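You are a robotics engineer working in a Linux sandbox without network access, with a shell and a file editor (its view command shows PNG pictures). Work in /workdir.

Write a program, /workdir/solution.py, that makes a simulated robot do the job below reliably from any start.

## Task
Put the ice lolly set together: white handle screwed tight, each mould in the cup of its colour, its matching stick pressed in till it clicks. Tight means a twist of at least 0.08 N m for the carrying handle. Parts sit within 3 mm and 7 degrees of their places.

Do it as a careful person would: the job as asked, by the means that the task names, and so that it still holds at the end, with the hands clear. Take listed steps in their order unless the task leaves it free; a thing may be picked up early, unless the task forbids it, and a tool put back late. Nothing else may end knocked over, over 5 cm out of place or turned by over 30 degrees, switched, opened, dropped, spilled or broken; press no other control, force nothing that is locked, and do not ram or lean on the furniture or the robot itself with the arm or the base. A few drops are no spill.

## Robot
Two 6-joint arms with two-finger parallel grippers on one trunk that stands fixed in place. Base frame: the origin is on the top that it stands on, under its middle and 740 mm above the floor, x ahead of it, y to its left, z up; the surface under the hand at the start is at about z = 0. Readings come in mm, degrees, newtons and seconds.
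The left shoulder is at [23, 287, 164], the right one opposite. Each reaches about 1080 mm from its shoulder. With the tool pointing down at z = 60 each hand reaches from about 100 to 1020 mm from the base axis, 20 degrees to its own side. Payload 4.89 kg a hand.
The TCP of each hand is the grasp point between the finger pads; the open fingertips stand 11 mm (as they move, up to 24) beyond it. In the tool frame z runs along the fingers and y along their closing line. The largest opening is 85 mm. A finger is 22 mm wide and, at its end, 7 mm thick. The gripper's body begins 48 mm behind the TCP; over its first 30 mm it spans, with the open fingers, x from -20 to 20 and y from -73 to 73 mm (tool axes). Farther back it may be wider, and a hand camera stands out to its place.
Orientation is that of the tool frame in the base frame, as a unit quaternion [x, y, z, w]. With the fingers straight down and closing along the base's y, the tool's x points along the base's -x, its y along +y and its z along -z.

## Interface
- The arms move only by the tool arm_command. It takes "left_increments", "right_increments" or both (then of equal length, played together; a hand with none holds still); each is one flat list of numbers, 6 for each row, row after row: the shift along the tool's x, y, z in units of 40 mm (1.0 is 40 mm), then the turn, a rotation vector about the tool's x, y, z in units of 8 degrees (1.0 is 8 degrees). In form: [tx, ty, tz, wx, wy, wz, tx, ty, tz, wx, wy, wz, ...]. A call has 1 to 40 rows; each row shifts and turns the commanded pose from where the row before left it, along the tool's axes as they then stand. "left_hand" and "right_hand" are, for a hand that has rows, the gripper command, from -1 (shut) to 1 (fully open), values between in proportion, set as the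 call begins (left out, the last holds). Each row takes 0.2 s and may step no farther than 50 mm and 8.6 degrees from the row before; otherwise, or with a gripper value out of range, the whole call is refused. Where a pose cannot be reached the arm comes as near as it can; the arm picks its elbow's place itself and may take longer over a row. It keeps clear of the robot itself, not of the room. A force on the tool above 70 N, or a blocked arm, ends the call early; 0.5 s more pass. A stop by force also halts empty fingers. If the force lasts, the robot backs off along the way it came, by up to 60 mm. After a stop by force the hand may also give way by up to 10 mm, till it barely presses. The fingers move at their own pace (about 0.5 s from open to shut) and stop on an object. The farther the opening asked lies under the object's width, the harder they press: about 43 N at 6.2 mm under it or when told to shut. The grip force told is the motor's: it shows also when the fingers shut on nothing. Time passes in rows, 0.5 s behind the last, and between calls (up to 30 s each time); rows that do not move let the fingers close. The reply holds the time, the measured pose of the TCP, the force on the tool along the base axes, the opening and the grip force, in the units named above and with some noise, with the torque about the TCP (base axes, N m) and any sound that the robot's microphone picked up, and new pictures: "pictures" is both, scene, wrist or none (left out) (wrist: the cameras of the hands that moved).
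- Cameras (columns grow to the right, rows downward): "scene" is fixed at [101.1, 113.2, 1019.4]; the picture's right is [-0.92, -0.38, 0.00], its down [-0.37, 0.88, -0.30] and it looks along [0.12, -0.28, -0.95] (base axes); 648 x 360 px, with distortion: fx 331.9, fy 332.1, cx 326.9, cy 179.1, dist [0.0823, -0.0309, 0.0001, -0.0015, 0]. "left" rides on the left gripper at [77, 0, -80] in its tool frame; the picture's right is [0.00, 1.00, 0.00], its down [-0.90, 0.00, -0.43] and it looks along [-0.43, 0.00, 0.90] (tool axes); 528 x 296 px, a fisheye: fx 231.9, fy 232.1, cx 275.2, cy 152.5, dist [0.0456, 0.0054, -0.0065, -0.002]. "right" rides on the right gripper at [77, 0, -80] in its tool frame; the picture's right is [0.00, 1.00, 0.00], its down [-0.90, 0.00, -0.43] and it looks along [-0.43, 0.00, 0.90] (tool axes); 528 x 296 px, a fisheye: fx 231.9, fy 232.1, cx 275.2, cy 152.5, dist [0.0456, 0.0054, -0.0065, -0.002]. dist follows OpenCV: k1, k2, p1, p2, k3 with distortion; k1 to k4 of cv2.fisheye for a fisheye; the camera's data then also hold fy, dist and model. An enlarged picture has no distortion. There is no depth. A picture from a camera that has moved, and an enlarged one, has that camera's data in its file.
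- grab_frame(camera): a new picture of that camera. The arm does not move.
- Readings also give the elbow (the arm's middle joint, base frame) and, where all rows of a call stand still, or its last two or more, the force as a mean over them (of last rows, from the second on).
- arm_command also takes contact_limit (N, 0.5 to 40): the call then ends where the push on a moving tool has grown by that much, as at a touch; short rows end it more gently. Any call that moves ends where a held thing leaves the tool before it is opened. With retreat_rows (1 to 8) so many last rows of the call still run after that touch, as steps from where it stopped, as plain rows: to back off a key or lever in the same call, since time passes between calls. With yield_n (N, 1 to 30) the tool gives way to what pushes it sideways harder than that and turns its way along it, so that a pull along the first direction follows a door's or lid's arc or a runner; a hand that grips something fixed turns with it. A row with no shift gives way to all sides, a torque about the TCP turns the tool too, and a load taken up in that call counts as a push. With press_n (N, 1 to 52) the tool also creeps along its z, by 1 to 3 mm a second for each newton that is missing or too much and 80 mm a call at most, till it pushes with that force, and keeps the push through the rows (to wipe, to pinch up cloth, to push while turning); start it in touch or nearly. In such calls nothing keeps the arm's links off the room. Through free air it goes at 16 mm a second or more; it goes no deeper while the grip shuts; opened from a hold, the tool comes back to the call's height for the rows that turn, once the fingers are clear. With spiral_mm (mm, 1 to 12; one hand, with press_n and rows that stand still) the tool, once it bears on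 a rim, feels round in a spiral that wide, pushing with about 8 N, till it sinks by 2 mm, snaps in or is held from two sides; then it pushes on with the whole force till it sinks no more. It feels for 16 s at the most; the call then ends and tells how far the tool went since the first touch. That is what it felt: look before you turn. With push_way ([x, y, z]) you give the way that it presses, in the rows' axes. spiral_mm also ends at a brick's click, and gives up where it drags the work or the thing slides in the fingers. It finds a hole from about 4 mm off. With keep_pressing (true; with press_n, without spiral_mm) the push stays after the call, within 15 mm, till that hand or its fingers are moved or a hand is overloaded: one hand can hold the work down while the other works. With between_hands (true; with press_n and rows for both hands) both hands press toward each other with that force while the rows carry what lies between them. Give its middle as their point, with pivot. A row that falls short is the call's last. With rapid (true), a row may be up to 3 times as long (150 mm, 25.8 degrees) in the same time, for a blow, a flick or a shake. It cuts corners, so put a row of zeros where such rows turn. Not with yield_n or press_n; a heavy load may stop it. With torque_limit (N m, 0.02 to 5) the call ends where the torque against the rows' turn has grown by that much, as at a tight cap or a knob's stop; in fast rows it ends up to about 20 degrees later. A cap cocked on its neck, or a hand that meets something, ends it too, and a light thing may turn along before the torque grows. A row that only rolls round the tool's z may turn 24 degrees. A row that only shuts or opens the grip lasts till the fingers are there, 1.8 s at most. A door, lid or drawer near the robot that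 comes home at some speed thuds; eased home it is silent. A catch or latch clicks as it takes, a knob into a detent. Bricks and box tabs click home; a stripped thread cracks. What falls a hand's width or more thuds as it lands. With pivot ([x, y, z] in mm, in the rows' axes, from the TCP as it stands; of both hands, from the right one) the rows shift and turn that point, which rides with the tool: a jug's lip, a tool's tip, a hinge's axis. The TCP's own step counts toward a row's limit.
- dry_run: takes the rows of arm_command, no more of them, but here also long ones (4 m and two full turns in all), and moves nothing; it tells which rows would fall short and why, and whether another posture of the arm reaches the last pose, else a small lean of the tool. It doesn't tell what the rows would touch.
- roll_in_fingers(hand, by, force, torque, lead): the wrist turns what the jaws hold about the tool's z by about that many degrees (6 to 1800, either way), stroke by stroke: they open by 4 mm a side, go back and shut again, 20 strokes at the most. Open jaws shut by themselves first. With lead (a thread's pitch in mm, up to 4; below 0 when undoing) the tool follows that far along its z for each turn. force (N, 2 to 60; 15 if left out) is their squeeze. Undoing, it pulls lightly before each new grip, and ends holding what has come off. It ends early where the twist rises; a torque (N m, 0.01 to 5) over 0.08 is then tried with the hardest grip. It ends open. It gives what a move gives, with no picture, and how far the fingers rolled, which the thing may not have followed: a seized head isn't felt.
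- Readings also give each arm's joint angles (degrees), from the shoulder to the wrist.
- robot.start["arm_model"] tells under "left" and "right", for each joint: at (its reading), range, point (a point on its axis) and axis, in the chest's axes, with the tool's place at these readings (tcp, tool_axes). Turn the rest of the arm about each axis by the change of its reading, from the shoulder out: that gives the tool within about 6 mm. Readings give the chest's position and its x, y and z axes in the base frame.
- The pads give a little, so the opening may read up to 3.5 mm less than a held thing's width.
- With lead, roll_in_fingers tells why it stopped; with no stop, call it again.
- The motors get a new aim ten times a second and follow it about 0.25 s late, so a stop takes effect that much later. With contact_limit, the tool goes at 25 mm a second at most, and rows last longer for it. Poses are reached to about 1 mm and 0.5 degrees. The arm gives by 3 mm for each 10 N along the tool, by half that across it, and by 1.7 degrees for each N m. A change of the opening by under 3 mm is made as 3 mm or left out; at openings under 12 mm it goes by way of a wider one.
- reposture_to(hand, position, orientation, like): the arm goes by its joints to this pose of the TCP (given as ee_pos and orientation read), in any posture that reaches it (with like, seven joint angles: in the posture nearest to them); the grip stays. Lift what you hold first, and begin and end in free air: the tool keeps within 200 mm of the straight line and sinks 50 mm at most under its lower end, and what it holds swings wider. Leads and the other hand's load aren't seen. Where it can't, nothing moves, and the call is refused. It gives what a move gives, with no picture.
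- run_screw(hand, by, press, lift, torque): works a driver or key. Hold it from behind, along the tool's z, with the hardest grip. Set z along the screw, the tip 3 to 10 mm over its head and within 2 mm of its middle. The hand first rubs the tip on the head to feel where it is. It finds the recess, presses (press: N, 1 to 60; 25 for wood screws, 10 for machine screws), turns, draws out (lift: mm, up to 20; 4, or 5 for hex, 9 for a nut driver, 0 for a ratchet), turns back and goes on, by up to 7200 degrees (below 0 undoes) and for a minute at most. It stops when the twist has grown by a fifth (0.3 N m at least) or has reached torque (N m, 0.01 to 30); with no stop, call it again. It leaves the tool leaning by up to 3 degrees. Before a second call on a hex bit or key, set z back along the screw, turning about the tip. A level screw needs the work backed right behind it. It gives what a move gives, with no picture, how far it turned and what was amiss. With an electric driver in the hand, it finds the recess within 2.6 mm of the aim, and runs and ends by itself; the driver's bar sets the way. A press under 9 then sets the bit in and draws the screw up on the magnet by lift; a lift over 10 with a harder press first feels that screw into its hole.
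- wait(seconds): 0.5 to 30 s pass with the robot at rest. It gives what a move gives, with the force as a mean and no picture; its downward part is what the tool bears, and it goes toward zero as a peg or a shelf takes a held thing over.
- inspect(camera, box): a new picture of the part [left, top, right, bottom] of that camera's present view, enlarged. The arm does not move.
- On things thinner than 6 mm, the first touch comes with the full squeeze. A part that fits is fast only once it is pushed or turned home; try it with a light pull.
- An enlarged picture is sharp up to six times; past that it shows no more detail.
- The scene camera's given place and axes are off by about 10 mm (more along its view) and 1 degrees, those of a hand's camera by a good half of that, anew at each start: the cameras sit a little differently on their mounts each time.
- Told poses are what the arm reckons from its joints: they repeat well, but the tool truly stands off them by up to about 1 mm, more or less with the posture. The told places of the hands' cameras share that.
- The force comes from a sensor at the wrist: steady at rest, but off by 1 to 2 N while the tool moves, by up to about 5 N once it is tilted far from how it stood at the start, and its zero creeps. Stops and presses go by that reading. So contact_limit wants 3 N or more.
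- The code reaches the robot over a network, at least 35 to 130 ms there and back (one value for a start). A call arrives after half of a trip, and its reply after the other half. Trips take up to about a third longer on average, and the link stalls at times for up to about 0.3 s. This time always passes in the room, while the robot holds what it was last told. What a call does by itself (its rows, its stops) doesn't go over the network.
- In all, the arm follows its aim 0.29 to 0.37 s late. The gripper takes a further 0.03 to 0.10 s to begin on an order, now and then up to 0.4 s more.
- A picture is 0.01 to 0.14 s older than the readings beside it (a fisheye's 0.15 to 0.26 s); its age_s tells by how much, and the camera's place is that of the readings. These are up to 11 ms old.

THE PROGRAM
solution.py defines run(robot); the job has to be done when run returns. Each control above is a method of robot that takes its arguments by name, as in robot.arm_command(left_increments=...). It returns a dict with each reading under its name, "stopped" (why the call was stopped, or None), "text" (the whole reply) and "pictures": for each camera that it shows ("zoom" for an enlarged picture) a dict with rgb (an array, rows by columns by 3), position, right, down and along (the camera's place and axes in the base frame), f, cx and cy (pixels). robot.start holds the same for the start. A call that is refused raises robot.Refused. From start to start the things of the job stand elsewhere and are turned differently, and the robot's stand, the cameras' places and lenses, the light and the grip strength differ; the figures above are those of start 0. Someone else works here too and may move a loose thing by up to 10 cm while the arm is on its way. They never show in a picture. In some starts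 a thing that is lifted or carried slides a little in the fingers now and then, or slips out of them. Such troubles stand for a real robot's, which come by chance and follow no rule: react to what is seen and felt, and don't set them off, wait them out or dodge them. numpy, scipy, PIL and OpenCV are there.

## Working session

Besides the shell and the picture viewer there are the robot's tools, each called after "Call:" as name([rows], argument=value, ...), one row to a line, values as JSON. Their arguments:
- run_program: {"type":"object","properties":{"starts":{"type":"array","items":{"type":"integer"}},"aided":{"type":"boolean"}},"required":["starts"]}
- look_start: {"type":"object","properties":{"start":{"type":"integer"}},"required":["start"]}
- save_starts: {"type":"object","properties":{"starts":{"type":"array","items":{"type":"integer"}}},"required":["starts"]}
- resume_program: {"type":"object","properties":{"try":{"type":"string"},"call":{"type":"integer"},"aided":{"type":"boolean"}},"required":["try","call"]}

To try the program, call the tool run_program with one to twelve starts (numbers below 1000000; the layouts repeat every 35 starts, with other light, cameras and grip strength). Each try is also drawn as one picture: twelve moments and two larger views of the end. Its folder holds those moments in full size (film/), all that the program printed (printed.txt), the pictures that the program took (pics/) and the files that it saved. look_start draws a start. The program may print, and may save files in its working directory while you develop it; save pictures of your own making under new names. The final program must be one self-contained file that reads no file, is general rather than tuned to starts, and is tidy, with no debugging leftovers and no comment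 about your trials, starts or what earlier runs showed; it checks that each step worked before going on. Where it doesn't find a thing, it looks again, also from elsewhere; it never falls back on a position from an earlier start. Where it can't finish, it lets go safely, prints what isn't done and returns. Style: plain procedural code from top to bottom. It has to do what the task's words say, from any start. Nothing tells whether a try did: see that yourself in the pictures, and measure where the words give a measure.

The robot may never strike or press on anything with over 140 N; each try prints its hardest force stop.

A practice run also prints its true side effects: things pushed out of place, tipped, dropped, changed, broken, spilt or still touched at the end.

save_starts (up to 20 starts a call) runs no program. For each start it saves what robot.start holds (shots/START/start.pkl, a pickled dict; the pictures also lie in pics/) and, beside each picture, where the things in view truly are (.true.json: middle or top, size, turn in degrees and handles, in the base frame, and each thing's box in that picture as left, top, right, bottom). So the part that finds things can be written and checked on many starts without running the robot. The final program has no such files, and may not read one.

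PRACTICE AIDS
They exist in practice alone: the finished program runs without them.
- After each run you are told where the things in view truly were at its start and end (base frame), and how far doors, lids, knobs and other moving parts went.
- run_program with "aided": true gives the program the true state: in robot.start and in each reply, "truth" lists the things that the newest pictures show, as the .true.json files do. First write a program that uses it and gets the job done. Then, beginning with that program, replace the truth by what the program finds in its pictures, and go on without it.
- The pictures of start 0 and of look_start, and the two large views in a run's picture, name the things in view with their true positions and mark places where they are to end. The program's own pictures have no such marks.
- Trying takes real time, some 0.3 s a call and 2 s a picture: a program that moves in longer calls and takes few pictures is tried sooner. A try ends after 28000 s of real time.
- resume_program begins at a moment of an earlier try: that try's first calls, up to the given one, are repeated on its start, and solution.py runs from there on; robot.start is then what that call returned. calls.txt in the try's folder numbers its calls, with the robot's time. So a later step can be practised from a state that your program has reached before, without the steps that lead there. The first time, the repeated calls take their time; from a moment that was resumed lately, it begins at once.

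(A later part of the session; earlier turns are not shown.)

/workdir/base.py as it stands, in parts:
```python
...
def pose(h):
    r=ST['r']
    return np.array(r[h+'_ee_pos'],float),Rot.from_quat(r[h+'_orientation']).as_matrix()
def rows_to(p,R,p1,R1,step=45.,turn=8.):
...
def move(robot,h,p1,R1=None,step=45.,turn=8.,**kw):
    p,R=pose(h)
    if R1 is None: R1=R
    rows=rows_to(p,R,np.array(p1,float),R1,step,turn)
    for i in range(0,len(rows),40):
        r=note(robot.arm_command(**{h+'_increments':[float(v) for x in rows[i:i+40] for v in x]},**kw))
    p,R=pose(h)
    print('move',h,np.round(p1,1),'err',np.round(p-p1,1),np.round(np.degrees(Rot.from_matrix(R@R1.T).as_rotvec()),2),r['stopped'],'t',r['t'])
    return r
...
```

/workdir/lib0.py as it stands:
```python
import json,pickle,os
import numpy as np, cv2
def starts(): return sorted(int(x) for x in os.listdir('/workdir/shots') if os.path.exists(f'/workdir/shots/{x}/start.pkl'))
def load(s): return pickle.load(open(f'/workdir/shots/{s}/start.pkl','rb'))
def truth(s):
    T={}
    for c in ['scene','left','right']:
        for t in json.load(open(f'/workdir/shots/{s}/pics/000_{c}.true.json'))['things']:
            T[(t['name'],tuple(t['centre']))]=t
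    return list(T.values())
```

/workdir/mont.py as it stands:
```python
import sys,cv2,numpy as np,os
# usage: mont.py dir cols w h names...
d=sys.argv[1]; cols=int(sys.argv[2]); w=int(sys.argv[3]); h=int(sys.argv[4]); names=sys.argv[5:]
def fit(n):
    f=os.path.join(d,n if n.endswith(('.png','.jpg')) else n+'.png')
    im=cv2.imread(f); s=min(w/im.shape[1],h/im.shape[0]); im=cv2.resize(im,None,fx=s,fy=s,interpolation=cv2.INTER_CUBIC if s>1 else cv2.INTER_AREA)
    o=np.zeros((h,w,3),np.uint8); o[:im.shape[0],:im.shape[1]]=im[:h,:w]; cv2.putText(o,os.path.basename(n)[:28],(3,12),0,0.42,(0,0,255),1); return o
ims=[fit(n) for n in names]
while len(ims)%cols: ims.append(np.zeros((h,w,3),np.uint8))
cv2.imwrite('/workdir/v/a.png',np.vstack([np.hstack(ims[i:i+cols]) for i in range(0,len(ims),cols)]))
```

View /workdir/v/a.png

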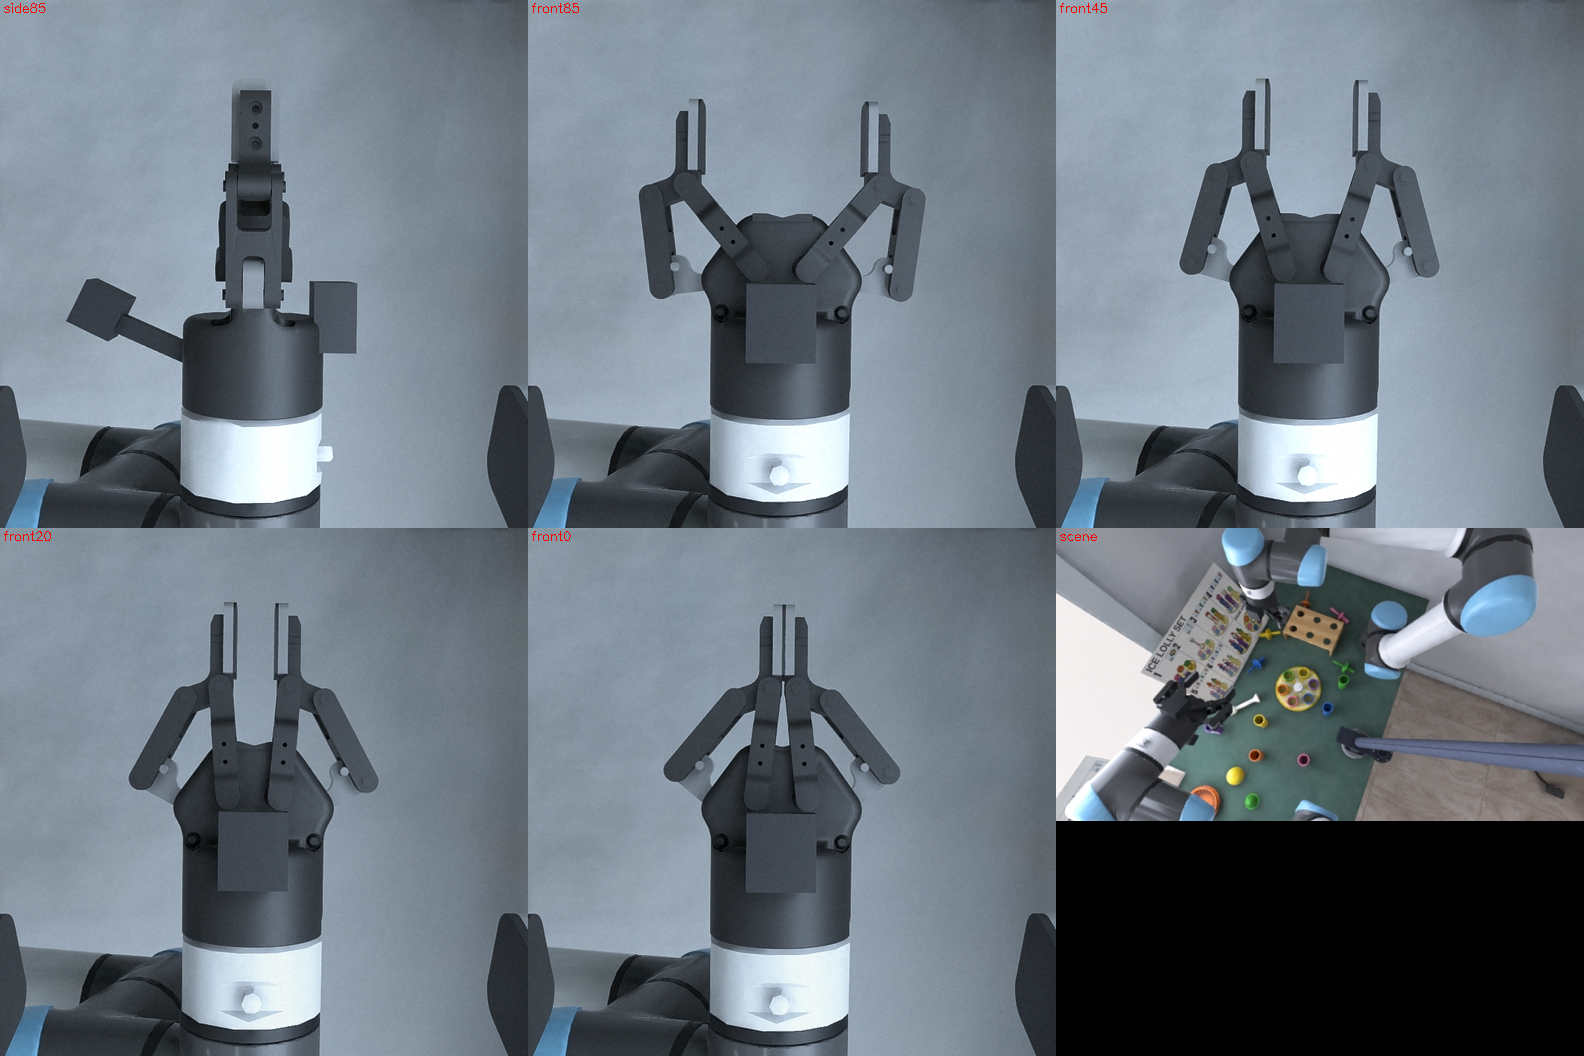

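```bash
mkdir -p /workdir/src; cd /workdir
cat > src/a_motion.py <<'E'
"""Puts the ice lolly set together: the handle first, then the moulds, then the sticks.

Everything is found with the hand cameras, by fitting the outlines of simple solids to
colour masks.  A part that lies on the table is picked up by one hand and passed to the
other, which takes it by its top end and sets it in from above.

Lengths are in mm, angles in degrees, poses are 4 x 4 matrices in the base frame.  A part's
own z axis points up when it is in its place, and its origin is its middle.
"""
import cv2
import numpy as np
from scipy.optimize import least_squares
from scipy.spatial.transform import Rotation

HANDS = ("left", "right")
OTHER = {"left": "right", "right": "left"}
SIDE = {"left": 1.0, "right": -1.0}
COLOURS = ("yellow", "green", "orange", "pink", "blue", "purple")
UP = np.array([0.0, 0.0, 1.0])

# Solids, as slices (z0, z1, radius at z0, radius at z1, half size x, half size y, x, y):
# a rectangle with a round border, so a box, a cylinder or a cone.
SHAPES = {
    "mould": [(-41, 41, 15, 18.5, 0, 0, 0, 0)],
    "stick": [(-47, -4, 0.5, 0.5, 4.5, 1.5, 0, 0), (-4, 5, 13, 15, 0, 0, 0, 0),
              (5, 9, 22, 22, 0, 0, 0, 0), (9, 47, 2, 2, 7, 4, 0, 0)],
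    "handle": [(-60, -42, 17, 8, 0, 0, 0, 0), (-42, 32, 7, 7, 0, 0, 0, 0), (32, 60, 15, 15, 0, 0, 0, 0)],
    "stand": [(0, 8, 88, 88, 0, 0, 0, 0), (8, 38, 78, 78, 0, 0, 0, 0)],
    "holder": [(56, 62, 0, 0, 66, 104, 0, 0), (0, 56, 0, 0, 66, 3, 0, 101), (0, 56, 0, 0, 66, 3, 0, -101)],
    "leaflet": [(0, 328, 0, 0, 4, 210, 4, 0)],
    "post": [(0, 110, 42, 42, 0, 0, 0, 0), (110, 1000, 30, 30, 0, 0, 0, 0)],
}

now = {}      # the latest readings
arms = {}     # each arm's joint axes, limits and collision spheres
things = {}   # name -> pose of all that stands or lies in the room
held = {}     # hand -> (name, the part's pose in the tool frame)


class Failed(Exception):
    """A step did not work."""


# ---------------------------------------------------------------- geometry

def unit(v):
    return v / np.linalg.norm(v, axis=-1, keepdims=True)


def shift(x=0.0, y=0.0, z=0.0):
    pose = np.eye(4)
    pose[:3, 3] = x, y, z
    return pose


def turn(x=0.0, y=0.0, z=0.0):
    pose = np.eye(4)
    pose[:3, :3] = Rotation.from_rotvec([x, y, z], degrees=True).as_matrix()
    return pose


def frame(origin, z_axis, x_hint):
    """The pose at origin with that z axis, and with its x axis as near to x_hint as can be."""
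    z = unit(np.array(z_axis, float))
    y = unit(np.cross(z, x_hint))
    pose = np.eye(4)
    pose[:3] = np.column_stack([np.cross(y, z), y, z, origin])
    return pose


def apply(pose, points):
    return points @ np.swapaxes(pose[..., :3, :3], -1, -2) + pose[..., None, :3, 3]


def inv(pose):
    return np.linalg.inv(pose)


def angle(a, b):
    return np.degrees(np.arccos(np.clip(np.dot(unit(a), unit(b)), -1, 1)))


def step_between(a, b):
    """Shift and rotation vector that lead from pose a to pose b, in the axes of a."""
    relative = inv(a) @ b
    return relative[:3, 3], Rotation.from_matrix(relative[:3, :3]).as_rotvec(degrees=True)


def line(a, b, step=30.0, turn_step=7.0):
    """Evenly spaced poses from a (left out) to b."""
    move, spin = step_between(a, b)
    count = int(max(1, np.ceil(np.linalg.norm(move) / step), np.ceil(np.linalg.norm(spin) / turn_step)))
    return [a @ shift(*move * i / count) @ turn(*spin * i / count) for i in range(1, count + 1)]


def kind(name):
    return name.split()[-1]


# ---------------------------------------------------------------- the arms' model

def load_arms(start):
    chest = np.eye(4)
    chest[:3] = np.column_stack([*start["chest axes"], start["chest position"]])
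    moving = [0, 1, 3, 4, 5, 6]
    for hand in HANDS:
        model = start["arm_model"][hand]
        points = apply(chest, np.array(model["point"], float)[moving])
        axes = unit(np.array(model["axis"], float)[moving] @ chest[:3, :3].T)
        base, shoulder, elbow, wrist1, wrist2, flange = points
        out = unit(shoulder - base)
        tool = chest @ frame(model["tcp"], model["tool_axes"][2], model["tool_axes"][0])
        wrist3 = flange - 100 * tool[:3, 2]
        upper = elbow + out * np.dot(shoulder - elbow, out)
        links = [(0, base - 130 * UP, base + 10 * UP, 66), (1, base, shoulder + 12 * out, 64),
                 (2, shoulder, upper, 50), (2, upper + 12 * out, elbow, 62), (3, elbow, wrist1, 44),
                 (3, wrist1 - 15 * out, wrist2, 46), (4, wrist2, wrist3, 46),
                 (5, wrist2 + 0.8 * (wrist2 - wrist3) * 0.3, wrist2, 46), (5, wrist3 - 20 * tool[:3, 2], flange, 44)]
        spheres = [(link, *(a + (b - a) * t), radius) for link, a, b, radius in links
                   for t in np.linspace(0, 1, int(np.linalg.norm(b - a) / 45) + 2)]
        arms[hand] = {"points": points, "axes": axes, "at": np.array(model["at"], float)[moving], "tool": tool,
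                      "range": np.array(model["range"], float)[moving], "spheres": np.array(spheres)}


def link_poses(hand, q):
    """How each link has moved from the model's posture, for joint angles q (..., 6)."""
    arm = arms[hand]
    pose = np.broadcast_to(np.eye(4), q.shape[:-1] + (4, 4))
    poses = [pose]
    for i in range(6):
        spin = np.radians(q[..., i] - arm["at"][i])[..., None, None]
        cross = np.cross(np.eye(3), arm["axes"][i])
        joint = np.zeros(pose.shape)
        joint[..., :3, :3] = np.eye(3) + np.sin(spin) * cross + (1 - np.cos(spin)) * (cross @ cross)
        joint[..., :3, 3] = arm["points"][i] - joint[..., :3, :3] @ arm["points"][i]
        joint[..., 3, 3] = 1
        pose = pose @ joint
        poses.append(pose)
    return np.stack(poses, axis=-3)


def tool_at(hand, q):
    return link_poses(hand, q)[..., 6, :, :] @ arms[hand]["tool"]


def solve(hand, goals, seed=None):
    """Joint angles (elbow up) for tool poses (n, 4, 4), and which of them are well within the limits."""
    arm = arms[hand]
    goals = np.asarray(goals)
    if seed is None:
        reach = goals[:, :3, 3] - 242 * goals[:, :3, 2] - arm["points"][0]
        bearing = -SIDE[hand] * np.arctan2(reach[:, 1], reach[:, 0])
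        offset = np.arcsin(133 / np.maximum(np.hypot(reach[:, 0], reach[:, 1]), 140))
        q = np.tile([0.0, 5.0, 95.0, 100.0, 90.0, 0.0], (len(goals), 1))
        q[:, 0] = np.degrees(bearing - offset)
        start = tool_at(hand, q)
        roll = np.arctan2(np.sum(goals[:, :3, 0] * start[:, :3, 1], -1), np.sum(goals[:, :3, 0] * start[:, :3, 0], -1))
        q[:, 5] = np.degrees(roll) * np.sign(np.dot(arm["axes"][5], arm["tool"][:3, 2]))
    else:
        q = np.array(np.broadcast_to(seed, (len(goals), 6)))
    for _ in range(30):
        links = link_poses(hand, q)
        tool = links[:, 6] @ arm["tool"]
        spin = Rotation.from_matrix(goals[:, :3, :3] @ np.swapaxes(tool[:, :3, :3], 1, 2)).as_rotvec()
        error = np.hstack([goals[:, :3, 3] - tool[:, :3, 3], 300 * spin])
        if np.abs(error).max() < 0.02:
            break
        axes = np.einsum("njab,jb->nja", links[:, :6, :3, :3], arm["axes"])
        points = np.einsum("njab,jb->nja", links[:, :6, :3, :3], arm["points"]) + links[:, :6, :3, 3]
        jacobian = np.concatenate([np.cross(axes, tool[:, None, :3, 3] - points), 300 * axes], axis=2)
        change = np.linalg.solve(jacobian @ np.swapaxes(jacobian, 1, 2) + 25 * np.eye(6), jacobian @ error[..., None])
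        change = np.degrees(change[..., 0])
        q = q + change / np.maximum(1, np.abs(change).max(axis=1, keepdims=True) / 15)
    if seed is None:
        q[:, 5] = (q[:, 5] + 180) % 360 - 180
    good = (np.abs(error).max(axis=1) < 0.5) & np.all((q > arm["range"][:, 0] + 4) & (q < arm["range"][:, 1] - 4), axis=1)
    return q, good & (q[:, 2] > 18) & (q[:, 4] > 20) & (q[:, 4] < 160)


def tool_pose(hand):
    pose = shift(*now[hand + "_ee_pos"])
    pose[:3, :3] = Rotation.from_quat(now[hand + "_orientation"]).as_matrix()
    return pose


def joints(hand):
    return solve(hand, [tool_pose(hand)], np.delete(now[hand + "_joint angles"], 2))[0][0]


# ---------------------------------------------------------------- clearance

def tip_depth(width):
    """How far the fingertips stand beyond the TCP at that opening."""
    return np.sqrt(57 ** 2 - (width / 2 - 7.7) ** 2) - 33


def hand_spheres(width):
    """Spheres (x, y, z, radius) in the tool frame that fill the gripper and its camera."""
    tip, half = tip_depth(width), width / 2
    spheres = [(80, 0, -98, 23), (52, 0, -115, 12), (-43, 0, -103, 27), (0, 0, -125, 40), (0, 0, -160, 40)]
    for side in (1, -1):
        spheres += [(x, side * (half + 3.5), tip - 3.5, 3.7) for x in (-7.7, 0, 7.7)]
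        spheres += [(0, side * 12, -68, 23), (0, side * 22, -90, 23)]
        knuckle, heel = np.array([half + 24, tip - 51]), np.array([58, -57 - 0.33 * width])
        for x in (-1, 1):
            spheres += [(5 * x, side * (half + 6.5), tip - back, 6.8) for back in (11, 21, 31)]
            spheres += [(7 * x, side * (half + 9), tip - 45, 10)]
            spheres += [(6 * x, side * y, z, 10.5) for y, z in np.linspace(knuckle, heel, 4)]
    return np.array(spheres, float)


def part_spheres(name):
    spheres = []
    for z0, z1, r0, r1, a, b, _, _ in SHAPES[kind(name)]:
        radius = max(r0, r1) + max(a, b)
        if z1 - z0 < radius:
            around = np.radians(np.arange(0, 360, 30))
            spheres += [((radius - 4) * np.cos(t), (radius - 4) * np.sin(t), (z0 + z1) / 2, 4.5) for t in around]
        else:
            spheres += [(0, 0, z, radius) for z in np.linspace(z0 + radius / 2, z1 - radius / 2, 5)]
    return np.array(spheres, float)


def distance_to(name, pose, points):
    """Signed distance of points from a thing's solid."""
    local = apply(inv(pose), points)
    nearest = np.full(points.shape[:-1], np.inf)
    for z0, z1, r0, r1, a, b, x, y in SHAPES[kind(name)]:
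        dx, dy = np.abs(local[..., 0] - x) - a, np.abs(local[..., 1] - y) - b
        radius = np.interp(local[..., 2], [z0, z1], [r0, r1])
        across = np.hypot(np.maximum(dx, 0), np.maximum(dy, 0)) + np.minimum(np.maximum(dx, dy), 0) - radius
        along = np.maximum(z0 - local[..., 2], local[..., 2] - z1)
        outside = np.hypot(np.maximum(across, 0), np.maximum(along, 0))
        nearest = np.minimum(nearest, outside + np.minimum(np.maximum(across, along), 0))
    return nearest


def robot_spheres(hand, q, width, load=None):
    """Centres (n, m, 3), radii and link numbers of an arm's spheres; the hand is link 6, its load link 7."""
    arm = arms[hand]
    links = link_poses(hand, q)
    tool = links[:, 6] @ arm["tool"]
    numbers = arm["spheres"][:, 0].astype(int)
    centres = np.einsum("nmab,mb->nma", links[:, numbers, :3, :3], arm["spheres"][:, 1:4]) + links[:, numbers, :3, 3]
    groups = [(centres, arm["spheres"][:, 4], numbers)]
    gripper = hand_spheres(width)
    groups.append((apply(tool, gripper[:, :3]), gripper[:, 3], np.full(len(gripper), 6)))
    if load:
        part = part_spheres(load[0])
        groups.append((apply(tool @ load[1], part[:, :3]), part[:, 3], np.full(len(part), 7)))
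    return tuple(np.concatenate(column, axis=-2 if i == 0 else 0) for i, column in enumerate(zip(*groups)))


def gap_between(centres, radii, other_centres, other_radii):
    square = (np.sum(centres ** 2, -1)[..., None] + np.sum(other_centres ** 2, -1)[..., None, :]
              - 2 * centres @ np.swapaxes(other_centres, -1, -2))
    return (np.sqrt(np.maximum(square, 0)) - radii[:, None] - other_radii).min(axis=(-1, -2))


def clearance(hand, q, width, load=None, ignore=(), other_arm=True):
    """The least gap, for each posture (n, 6), to the things, the walls and the robot.  The table is left out
    for the fingers and the load, which have to come close to it."""
    centres, radii, link = robot_spheres(hand, q, width, load)
    free = link >= 2
    points, sizes = centres[:, free], radii[free]
    gap = np.minimum(WALL_X - points[..., 0], points[..., 1] - WALL_Y) - sizes
    gap = np.minimum(gap, points[..., 2] - sizes + np.where((link[free] == 7) | (sizes < 7), 30, 0)).min(axis=1)
    for name, pose in things.items():
        if name not in ignore:
            gap = np.minimum(gap, (distance_to(name, pose, points) - sizes).min(axis=1))
    gap = np.minimum(gap, gap_between(centres[:, link >= 5], radii[link >= 5], centres[:, link <= 2], radii[link <= 2]))
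    gap = np.minimum(gap, gap_between(centres[:, link >= 6], radii[link >= 6], centres[:, link == 3], radii[link == 3]))
    other = OTHER[hand]
    theirs, their_radii, their_link = robot_spheres(other, joints(other)[None], now[other + "_width"], held.get(other))
    keep = their_link <= (7 if other_arm else 0)
    return np.minimum(gap, gap_between(points, sizes, theirs[0, keep], their_radii[keep]))


WALL_X, WALL_Y = 760.0, -600.0


# ---------------------------------------------------------------- moving

def follow(robot, hand, poses, rest=1, **options):
    """Leads the tool through the poses, a row each, and lets it settle.  Returns why it stopped, or None."""
    rows, last = [], tool_pose(hand)
    for pose in poses:
        move, spin = step_between(last, pose)
        rows.append([*move / 40, *spin / 8])
        last = pose
    rows += [[0.0] * 6] * rest
    for first in range(0, len(rows), 40):
        flat = [float(value) for row in rows[first:first + 40] for value in row]
        now.update(robot.arm_command(**{hand + "_increments": flat}, **options))
        if now["stopped"]:
            break
    return now["stopped"]


def slide(robot, hand, goal, step=25.0, **options):
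    """Moves the tool in a straight line."""
    return follow(robot, hand, line(tool_pose(hand), goal, step), **options)


def set_opening(robot, hand, width):
    follow(robot, hand, [], rest=3, **{hand + "_hand": float(np.clip(width / 42.5 - 1, -1, 1))})
    return now[hand + "_width"]


def between(hand, a, b, step):
    """Postures from a (left out) to b, so close that the tool steps by at most that much, and by 7 degrees."""
    fine = a + (b - a) * np.linspace(0, 1, 61)[:, None]
    tool = tool_at(hand, fine)
    moves = np.linalg.norm(np.diff(tool[:, :3, 3], axis=0), axis=1) / step
    cosines = (np.einsum("nab,nab->n", tool[1:, :3, :3], tool[:-1, :3, :3]) - 1) / 2
    spins = np.degrees(np.arccos(np.clip(cosines, -1, 1))) / 7
    length = np.r_[0, np.cumsum(np.maximum(moves, spins) + 1e-9)]
    marks = np.linspace(0, length[-1], int(length[-1]) + 2)[1:]
    return a + (b - a) * np.interp(marks, length, np.linspace(0, 1, 61))[:, None]


def plan_route(hand, goal, other_arm=True):
    """Postures to pass on a clear way to the goal posture, or None."""
    start, width, load = joints(hand), now[hand + "_width"], held.get(hand)
    ends = clearance(hand, np.array([start, goal]), width, load, other_arm=other_arm)

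    def is_clear(route):
        q = np.vstack([between(hand, a, b, 15.0) for a, b in zip([start] + route, route)])
        way = tool_at(hand, q)[:, :3, 3]
        from_ends = [np.linalg.norm(way - tool_at(hand, end)[:3, 3], axis=1) for end in (start, goal)]
        wanted = np.minimum(25, np.minimum(ends[0] - 2 + 0.1 * from_ends[0], ends[1] - 2 + 0.1 * from_ends[1]))
        return np.all(clearance(hand, q, width, load, other_arm=other_arm) >= wanted)

    def raised(q, height):
        pose = tool_at(hand, q)
        above, good = solve(hand, [shift(z=height - pose[2, 3]) @ pose], q)
        return [above[0]] if good[0] and height > pose[2, 3] + 10 else []

    routes = [[goal]] + [raised(start, height) + raised(goal, height) + [goal] for height in (190, 240, 300, 380)]
    spread = np.random.default_rng(0).normal(size=(40, 6)) * [20, 15, 15, 15, 15, 0]
    for via in (start + goal) / 2 + [0, -10, -10, -10, 0, 0] + spread:
        if 25 < via[2] < 155 and 25 < via[4] < 155:
            routes.append(raised(start, 240) + [via] + raised(goal, 240) + [goal])
    return next((route for route in routes if is_clear(route)), None)


def travel(robot, hand, goal, rest=1):
    """Takes the hand to a pose on a way that is clear of everything known."""
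    q, good = solve(hand, [goal])
    route = plan_route(hand, q[0]) if good[0] else None
    if route is None:
        raise Failed(f"no clear way for the {hand} hand")
    step = 35.0 if hand in held else 45.0
    way = np.vstack([between(hand, a, b, step) for a, b in zip([joints(hand)] + route, route)])
    stopped = follow(robot, hand, tool_at(hand, way), rest)
    move, spin = step_between(tool_pose(hand), goal)
    if stopped or np.linalg.norm(move) > 5 or np.linalg.norm(spin) > 3:
        raise Failed(f"the {hand} hand did not arrive ({stopped})")
E
cat > src/dev_truth.py <<'E'


def truth_pose(t):
    yaw, tilt = np.radians(t['yaw']), np.radians(t['tilt'])
    if t['tilt'] < 5 or t['name'] in ('leaflet', 'stick holder', 'lolly stand'):
        return shift(*t['centre']) @ turn(z=t['yaw'])
    return frame(t['centre'], [np.cos(yaw) * np.sin(tilt), np.sin(yaw) * np.sin(tilt), np.cos(tilt)], UP)


def truth_things(lst):
    out = {}
    for t in lst:
        n = t['name']; P = truth_pose(t)
        if n == 'leaflet':
            if t['centre'][1] > 300: continue
            P = shift(t['centre'][0], t['centre'][1], 0) @ turn(z=t['yaw'] + 90) @ shift(-96.5) @ turn(y=36)
        elif n == 'stick holder': n = 'holder'; P[2, 3] = 0
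        elif n == 'lolly stand': n = 'stand'; P[2, 3] = 0
        elif n == 'carrying handle': n = 'white handle'
        elif 'lolly' in n: n = n.replace('lolly ', '')
        else: continue
        out[n] = P
    return out
E
cat > t1.py <<'E'
exec(open('src/a_motion.py').read()); exec(open('src/dev_truth.py').read())
from lib0 import *
import time
ims=[]
for s in [0,27,2,26]:
    st=load(s); now.update(st); load_arms(st); things.clear(); things.update(truth_things(truth(s)))
    p=st['pictures']['scene']; im=cv2.resize(p['rgb'][:,:,::-1],None,fx=1.5,fy=1.5)
    K=np.array([[p['f'],0,p['cx']],[0,p['f'],p['cy']],[0,0,1]]); R=np.array([p['right'],p['down'],p['along']])
    def proj(X):
        Xc=(X-p['position'])@R.T
        return cv2.projectPoints(Xc,np.zeros(3),np.zeros(3),K,np.array(p['dist']))[0][:,0]*1.5,Xc[:,2]
    for h in HANDS:
        q=joints(h); c,r,l=robot_spheres(h,q[None],85)
        uv,d=proj(c[0])
        for (u,v),dd,rr in zip(uv,d,r):
            if abs(u)<3000 and abs(v)<3000: cv2.circle(im,(int(u),int(v)),int(rr*p['f']*1.5/dd),(0,0,255),1)
    for a,b in [((WALL_X,-700,0),(WALL_X,600,0)),((-100,WALL_Y,0),(800,WALL_Y,0)),((0,0,0),(0,0,900))]:
        uv,d=proj(np.linspace(a,b,20)); cv2.polylines(im,[uv.astype(np.int32)],False,(255,0,255),1)
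    L=things['leaflet']; uv,d=proj(apply(L,np.array([[0,-210,0],[0,210,0],[0,210,328],[0,-210,328.]]))); cv2.polylines(im,[uv.astype(np.int32)],True,(255,0,0),1)
    ims.append(im)
cv2.imwrite('v/a.png',np.vstack([np.hstack(ims[:2]),np.hstack(ims[2:])]))
t=time.time(); q,g=solve('left',[shift(300,y,100)@turn(y=180)@turn(z=a) for y in (-400,0,300) for a in (0,90,-90,170)]); print(np.round(q),g,time.time()-t)
t=time.time(); print(clearance('left',q,50),time.time()-t)
E
python3 t1.py
```

```text
Traceback (most recent call last):
  File "/workdir/t1.py", line 13, in <module>
    q=joints(h); c,r,l=robot_spheres(h,q[None],85)
                       ~~~~~~~~~~~~~^^^^^^^^^^^^^^
  File "<string>", line 251, in robot_spheres
  File "<string>", line 251, in <genexpr>
ValueError: all the input array dimensions except for the concatenation axis must match exactly, but along dimension 0, the array at index 0 has size 51 and the array at index 1 has size 1
```

View /workdir/v/a.png

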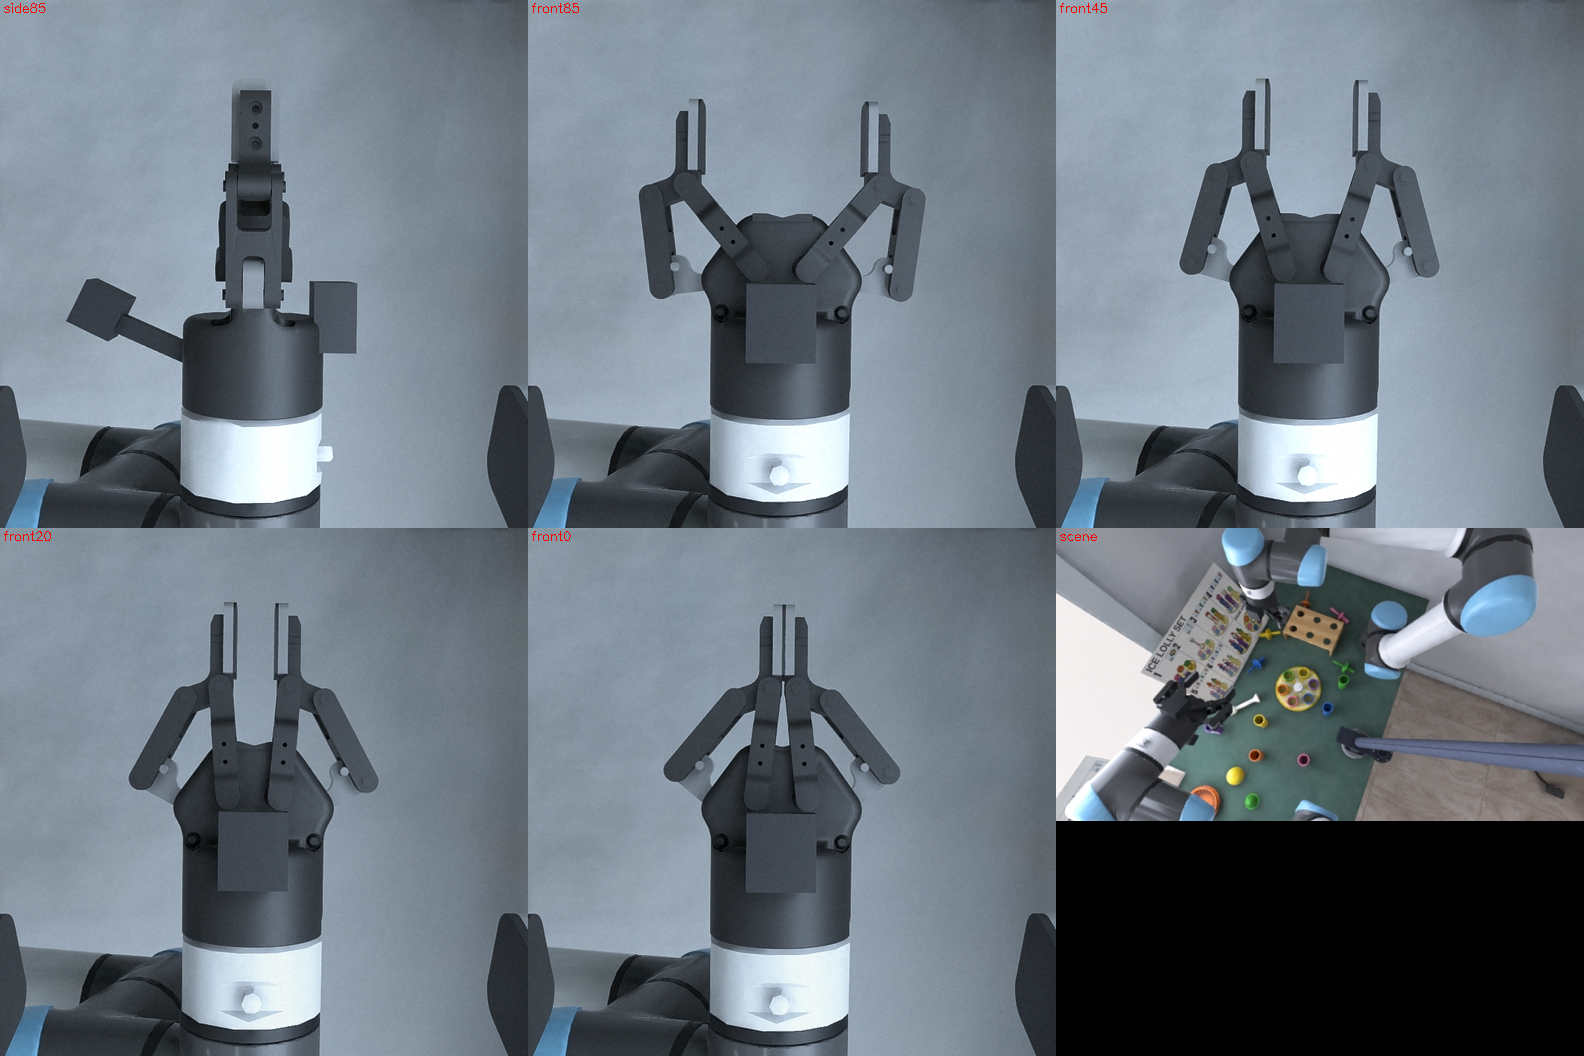

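```bash
cd /workdir; python3 - <<'E'
s=open('src/a_motion.py').read()
s=s.replace('''    centres = np.einsum("nmab,mb->nma", links[:, numbers, :3, :3], arm["spheres"][:, 1:4]) + links[:, numbers, :3, 3]
''','''    centres = apply(links[:, numbers], arm["spheres"][:, None, 1:4])[:, :, 0]
''')
open('src/a_motion.py','w').write(s)
E
python3 t1.py
```

```text
[[  65.   57.   41.   98.   90.   65.]
 [  65.   57.   41.   98.   90.  -25.]
 [  65.   57.   41.   98.   90.  155.]
 [  65.   57.   41.   98.   90. -105.]
 [  44.    8.  121.  128.   90.   44.]
 [  44.    8.  121.  128.   90.  -46.]
 [  44.    8.  121.  128.   90.  134.]
 [  44.    8.  121.  128.   90. -126.]
 [  -3.  -29.  149.  119.   90.   -3.]
 [  -3.  -29.  149.  119.   90.  -93.]
 [  -3.  -29.  149.  119.   90.   87.]
 [  -3.  -29.  149.  119.   90. -173.]] [ True  True  True  True  True  True  True  True  True  True  True False] 0.0039098262786865234
[43.29623063 41.44348095 41.44348062 43.3356041  40.48876727 40.48876727
 40.48876727 40.48876727 -3.51122515 -3.51122604 -3.51122606 -3.51122508] 0.004650115966796875
```

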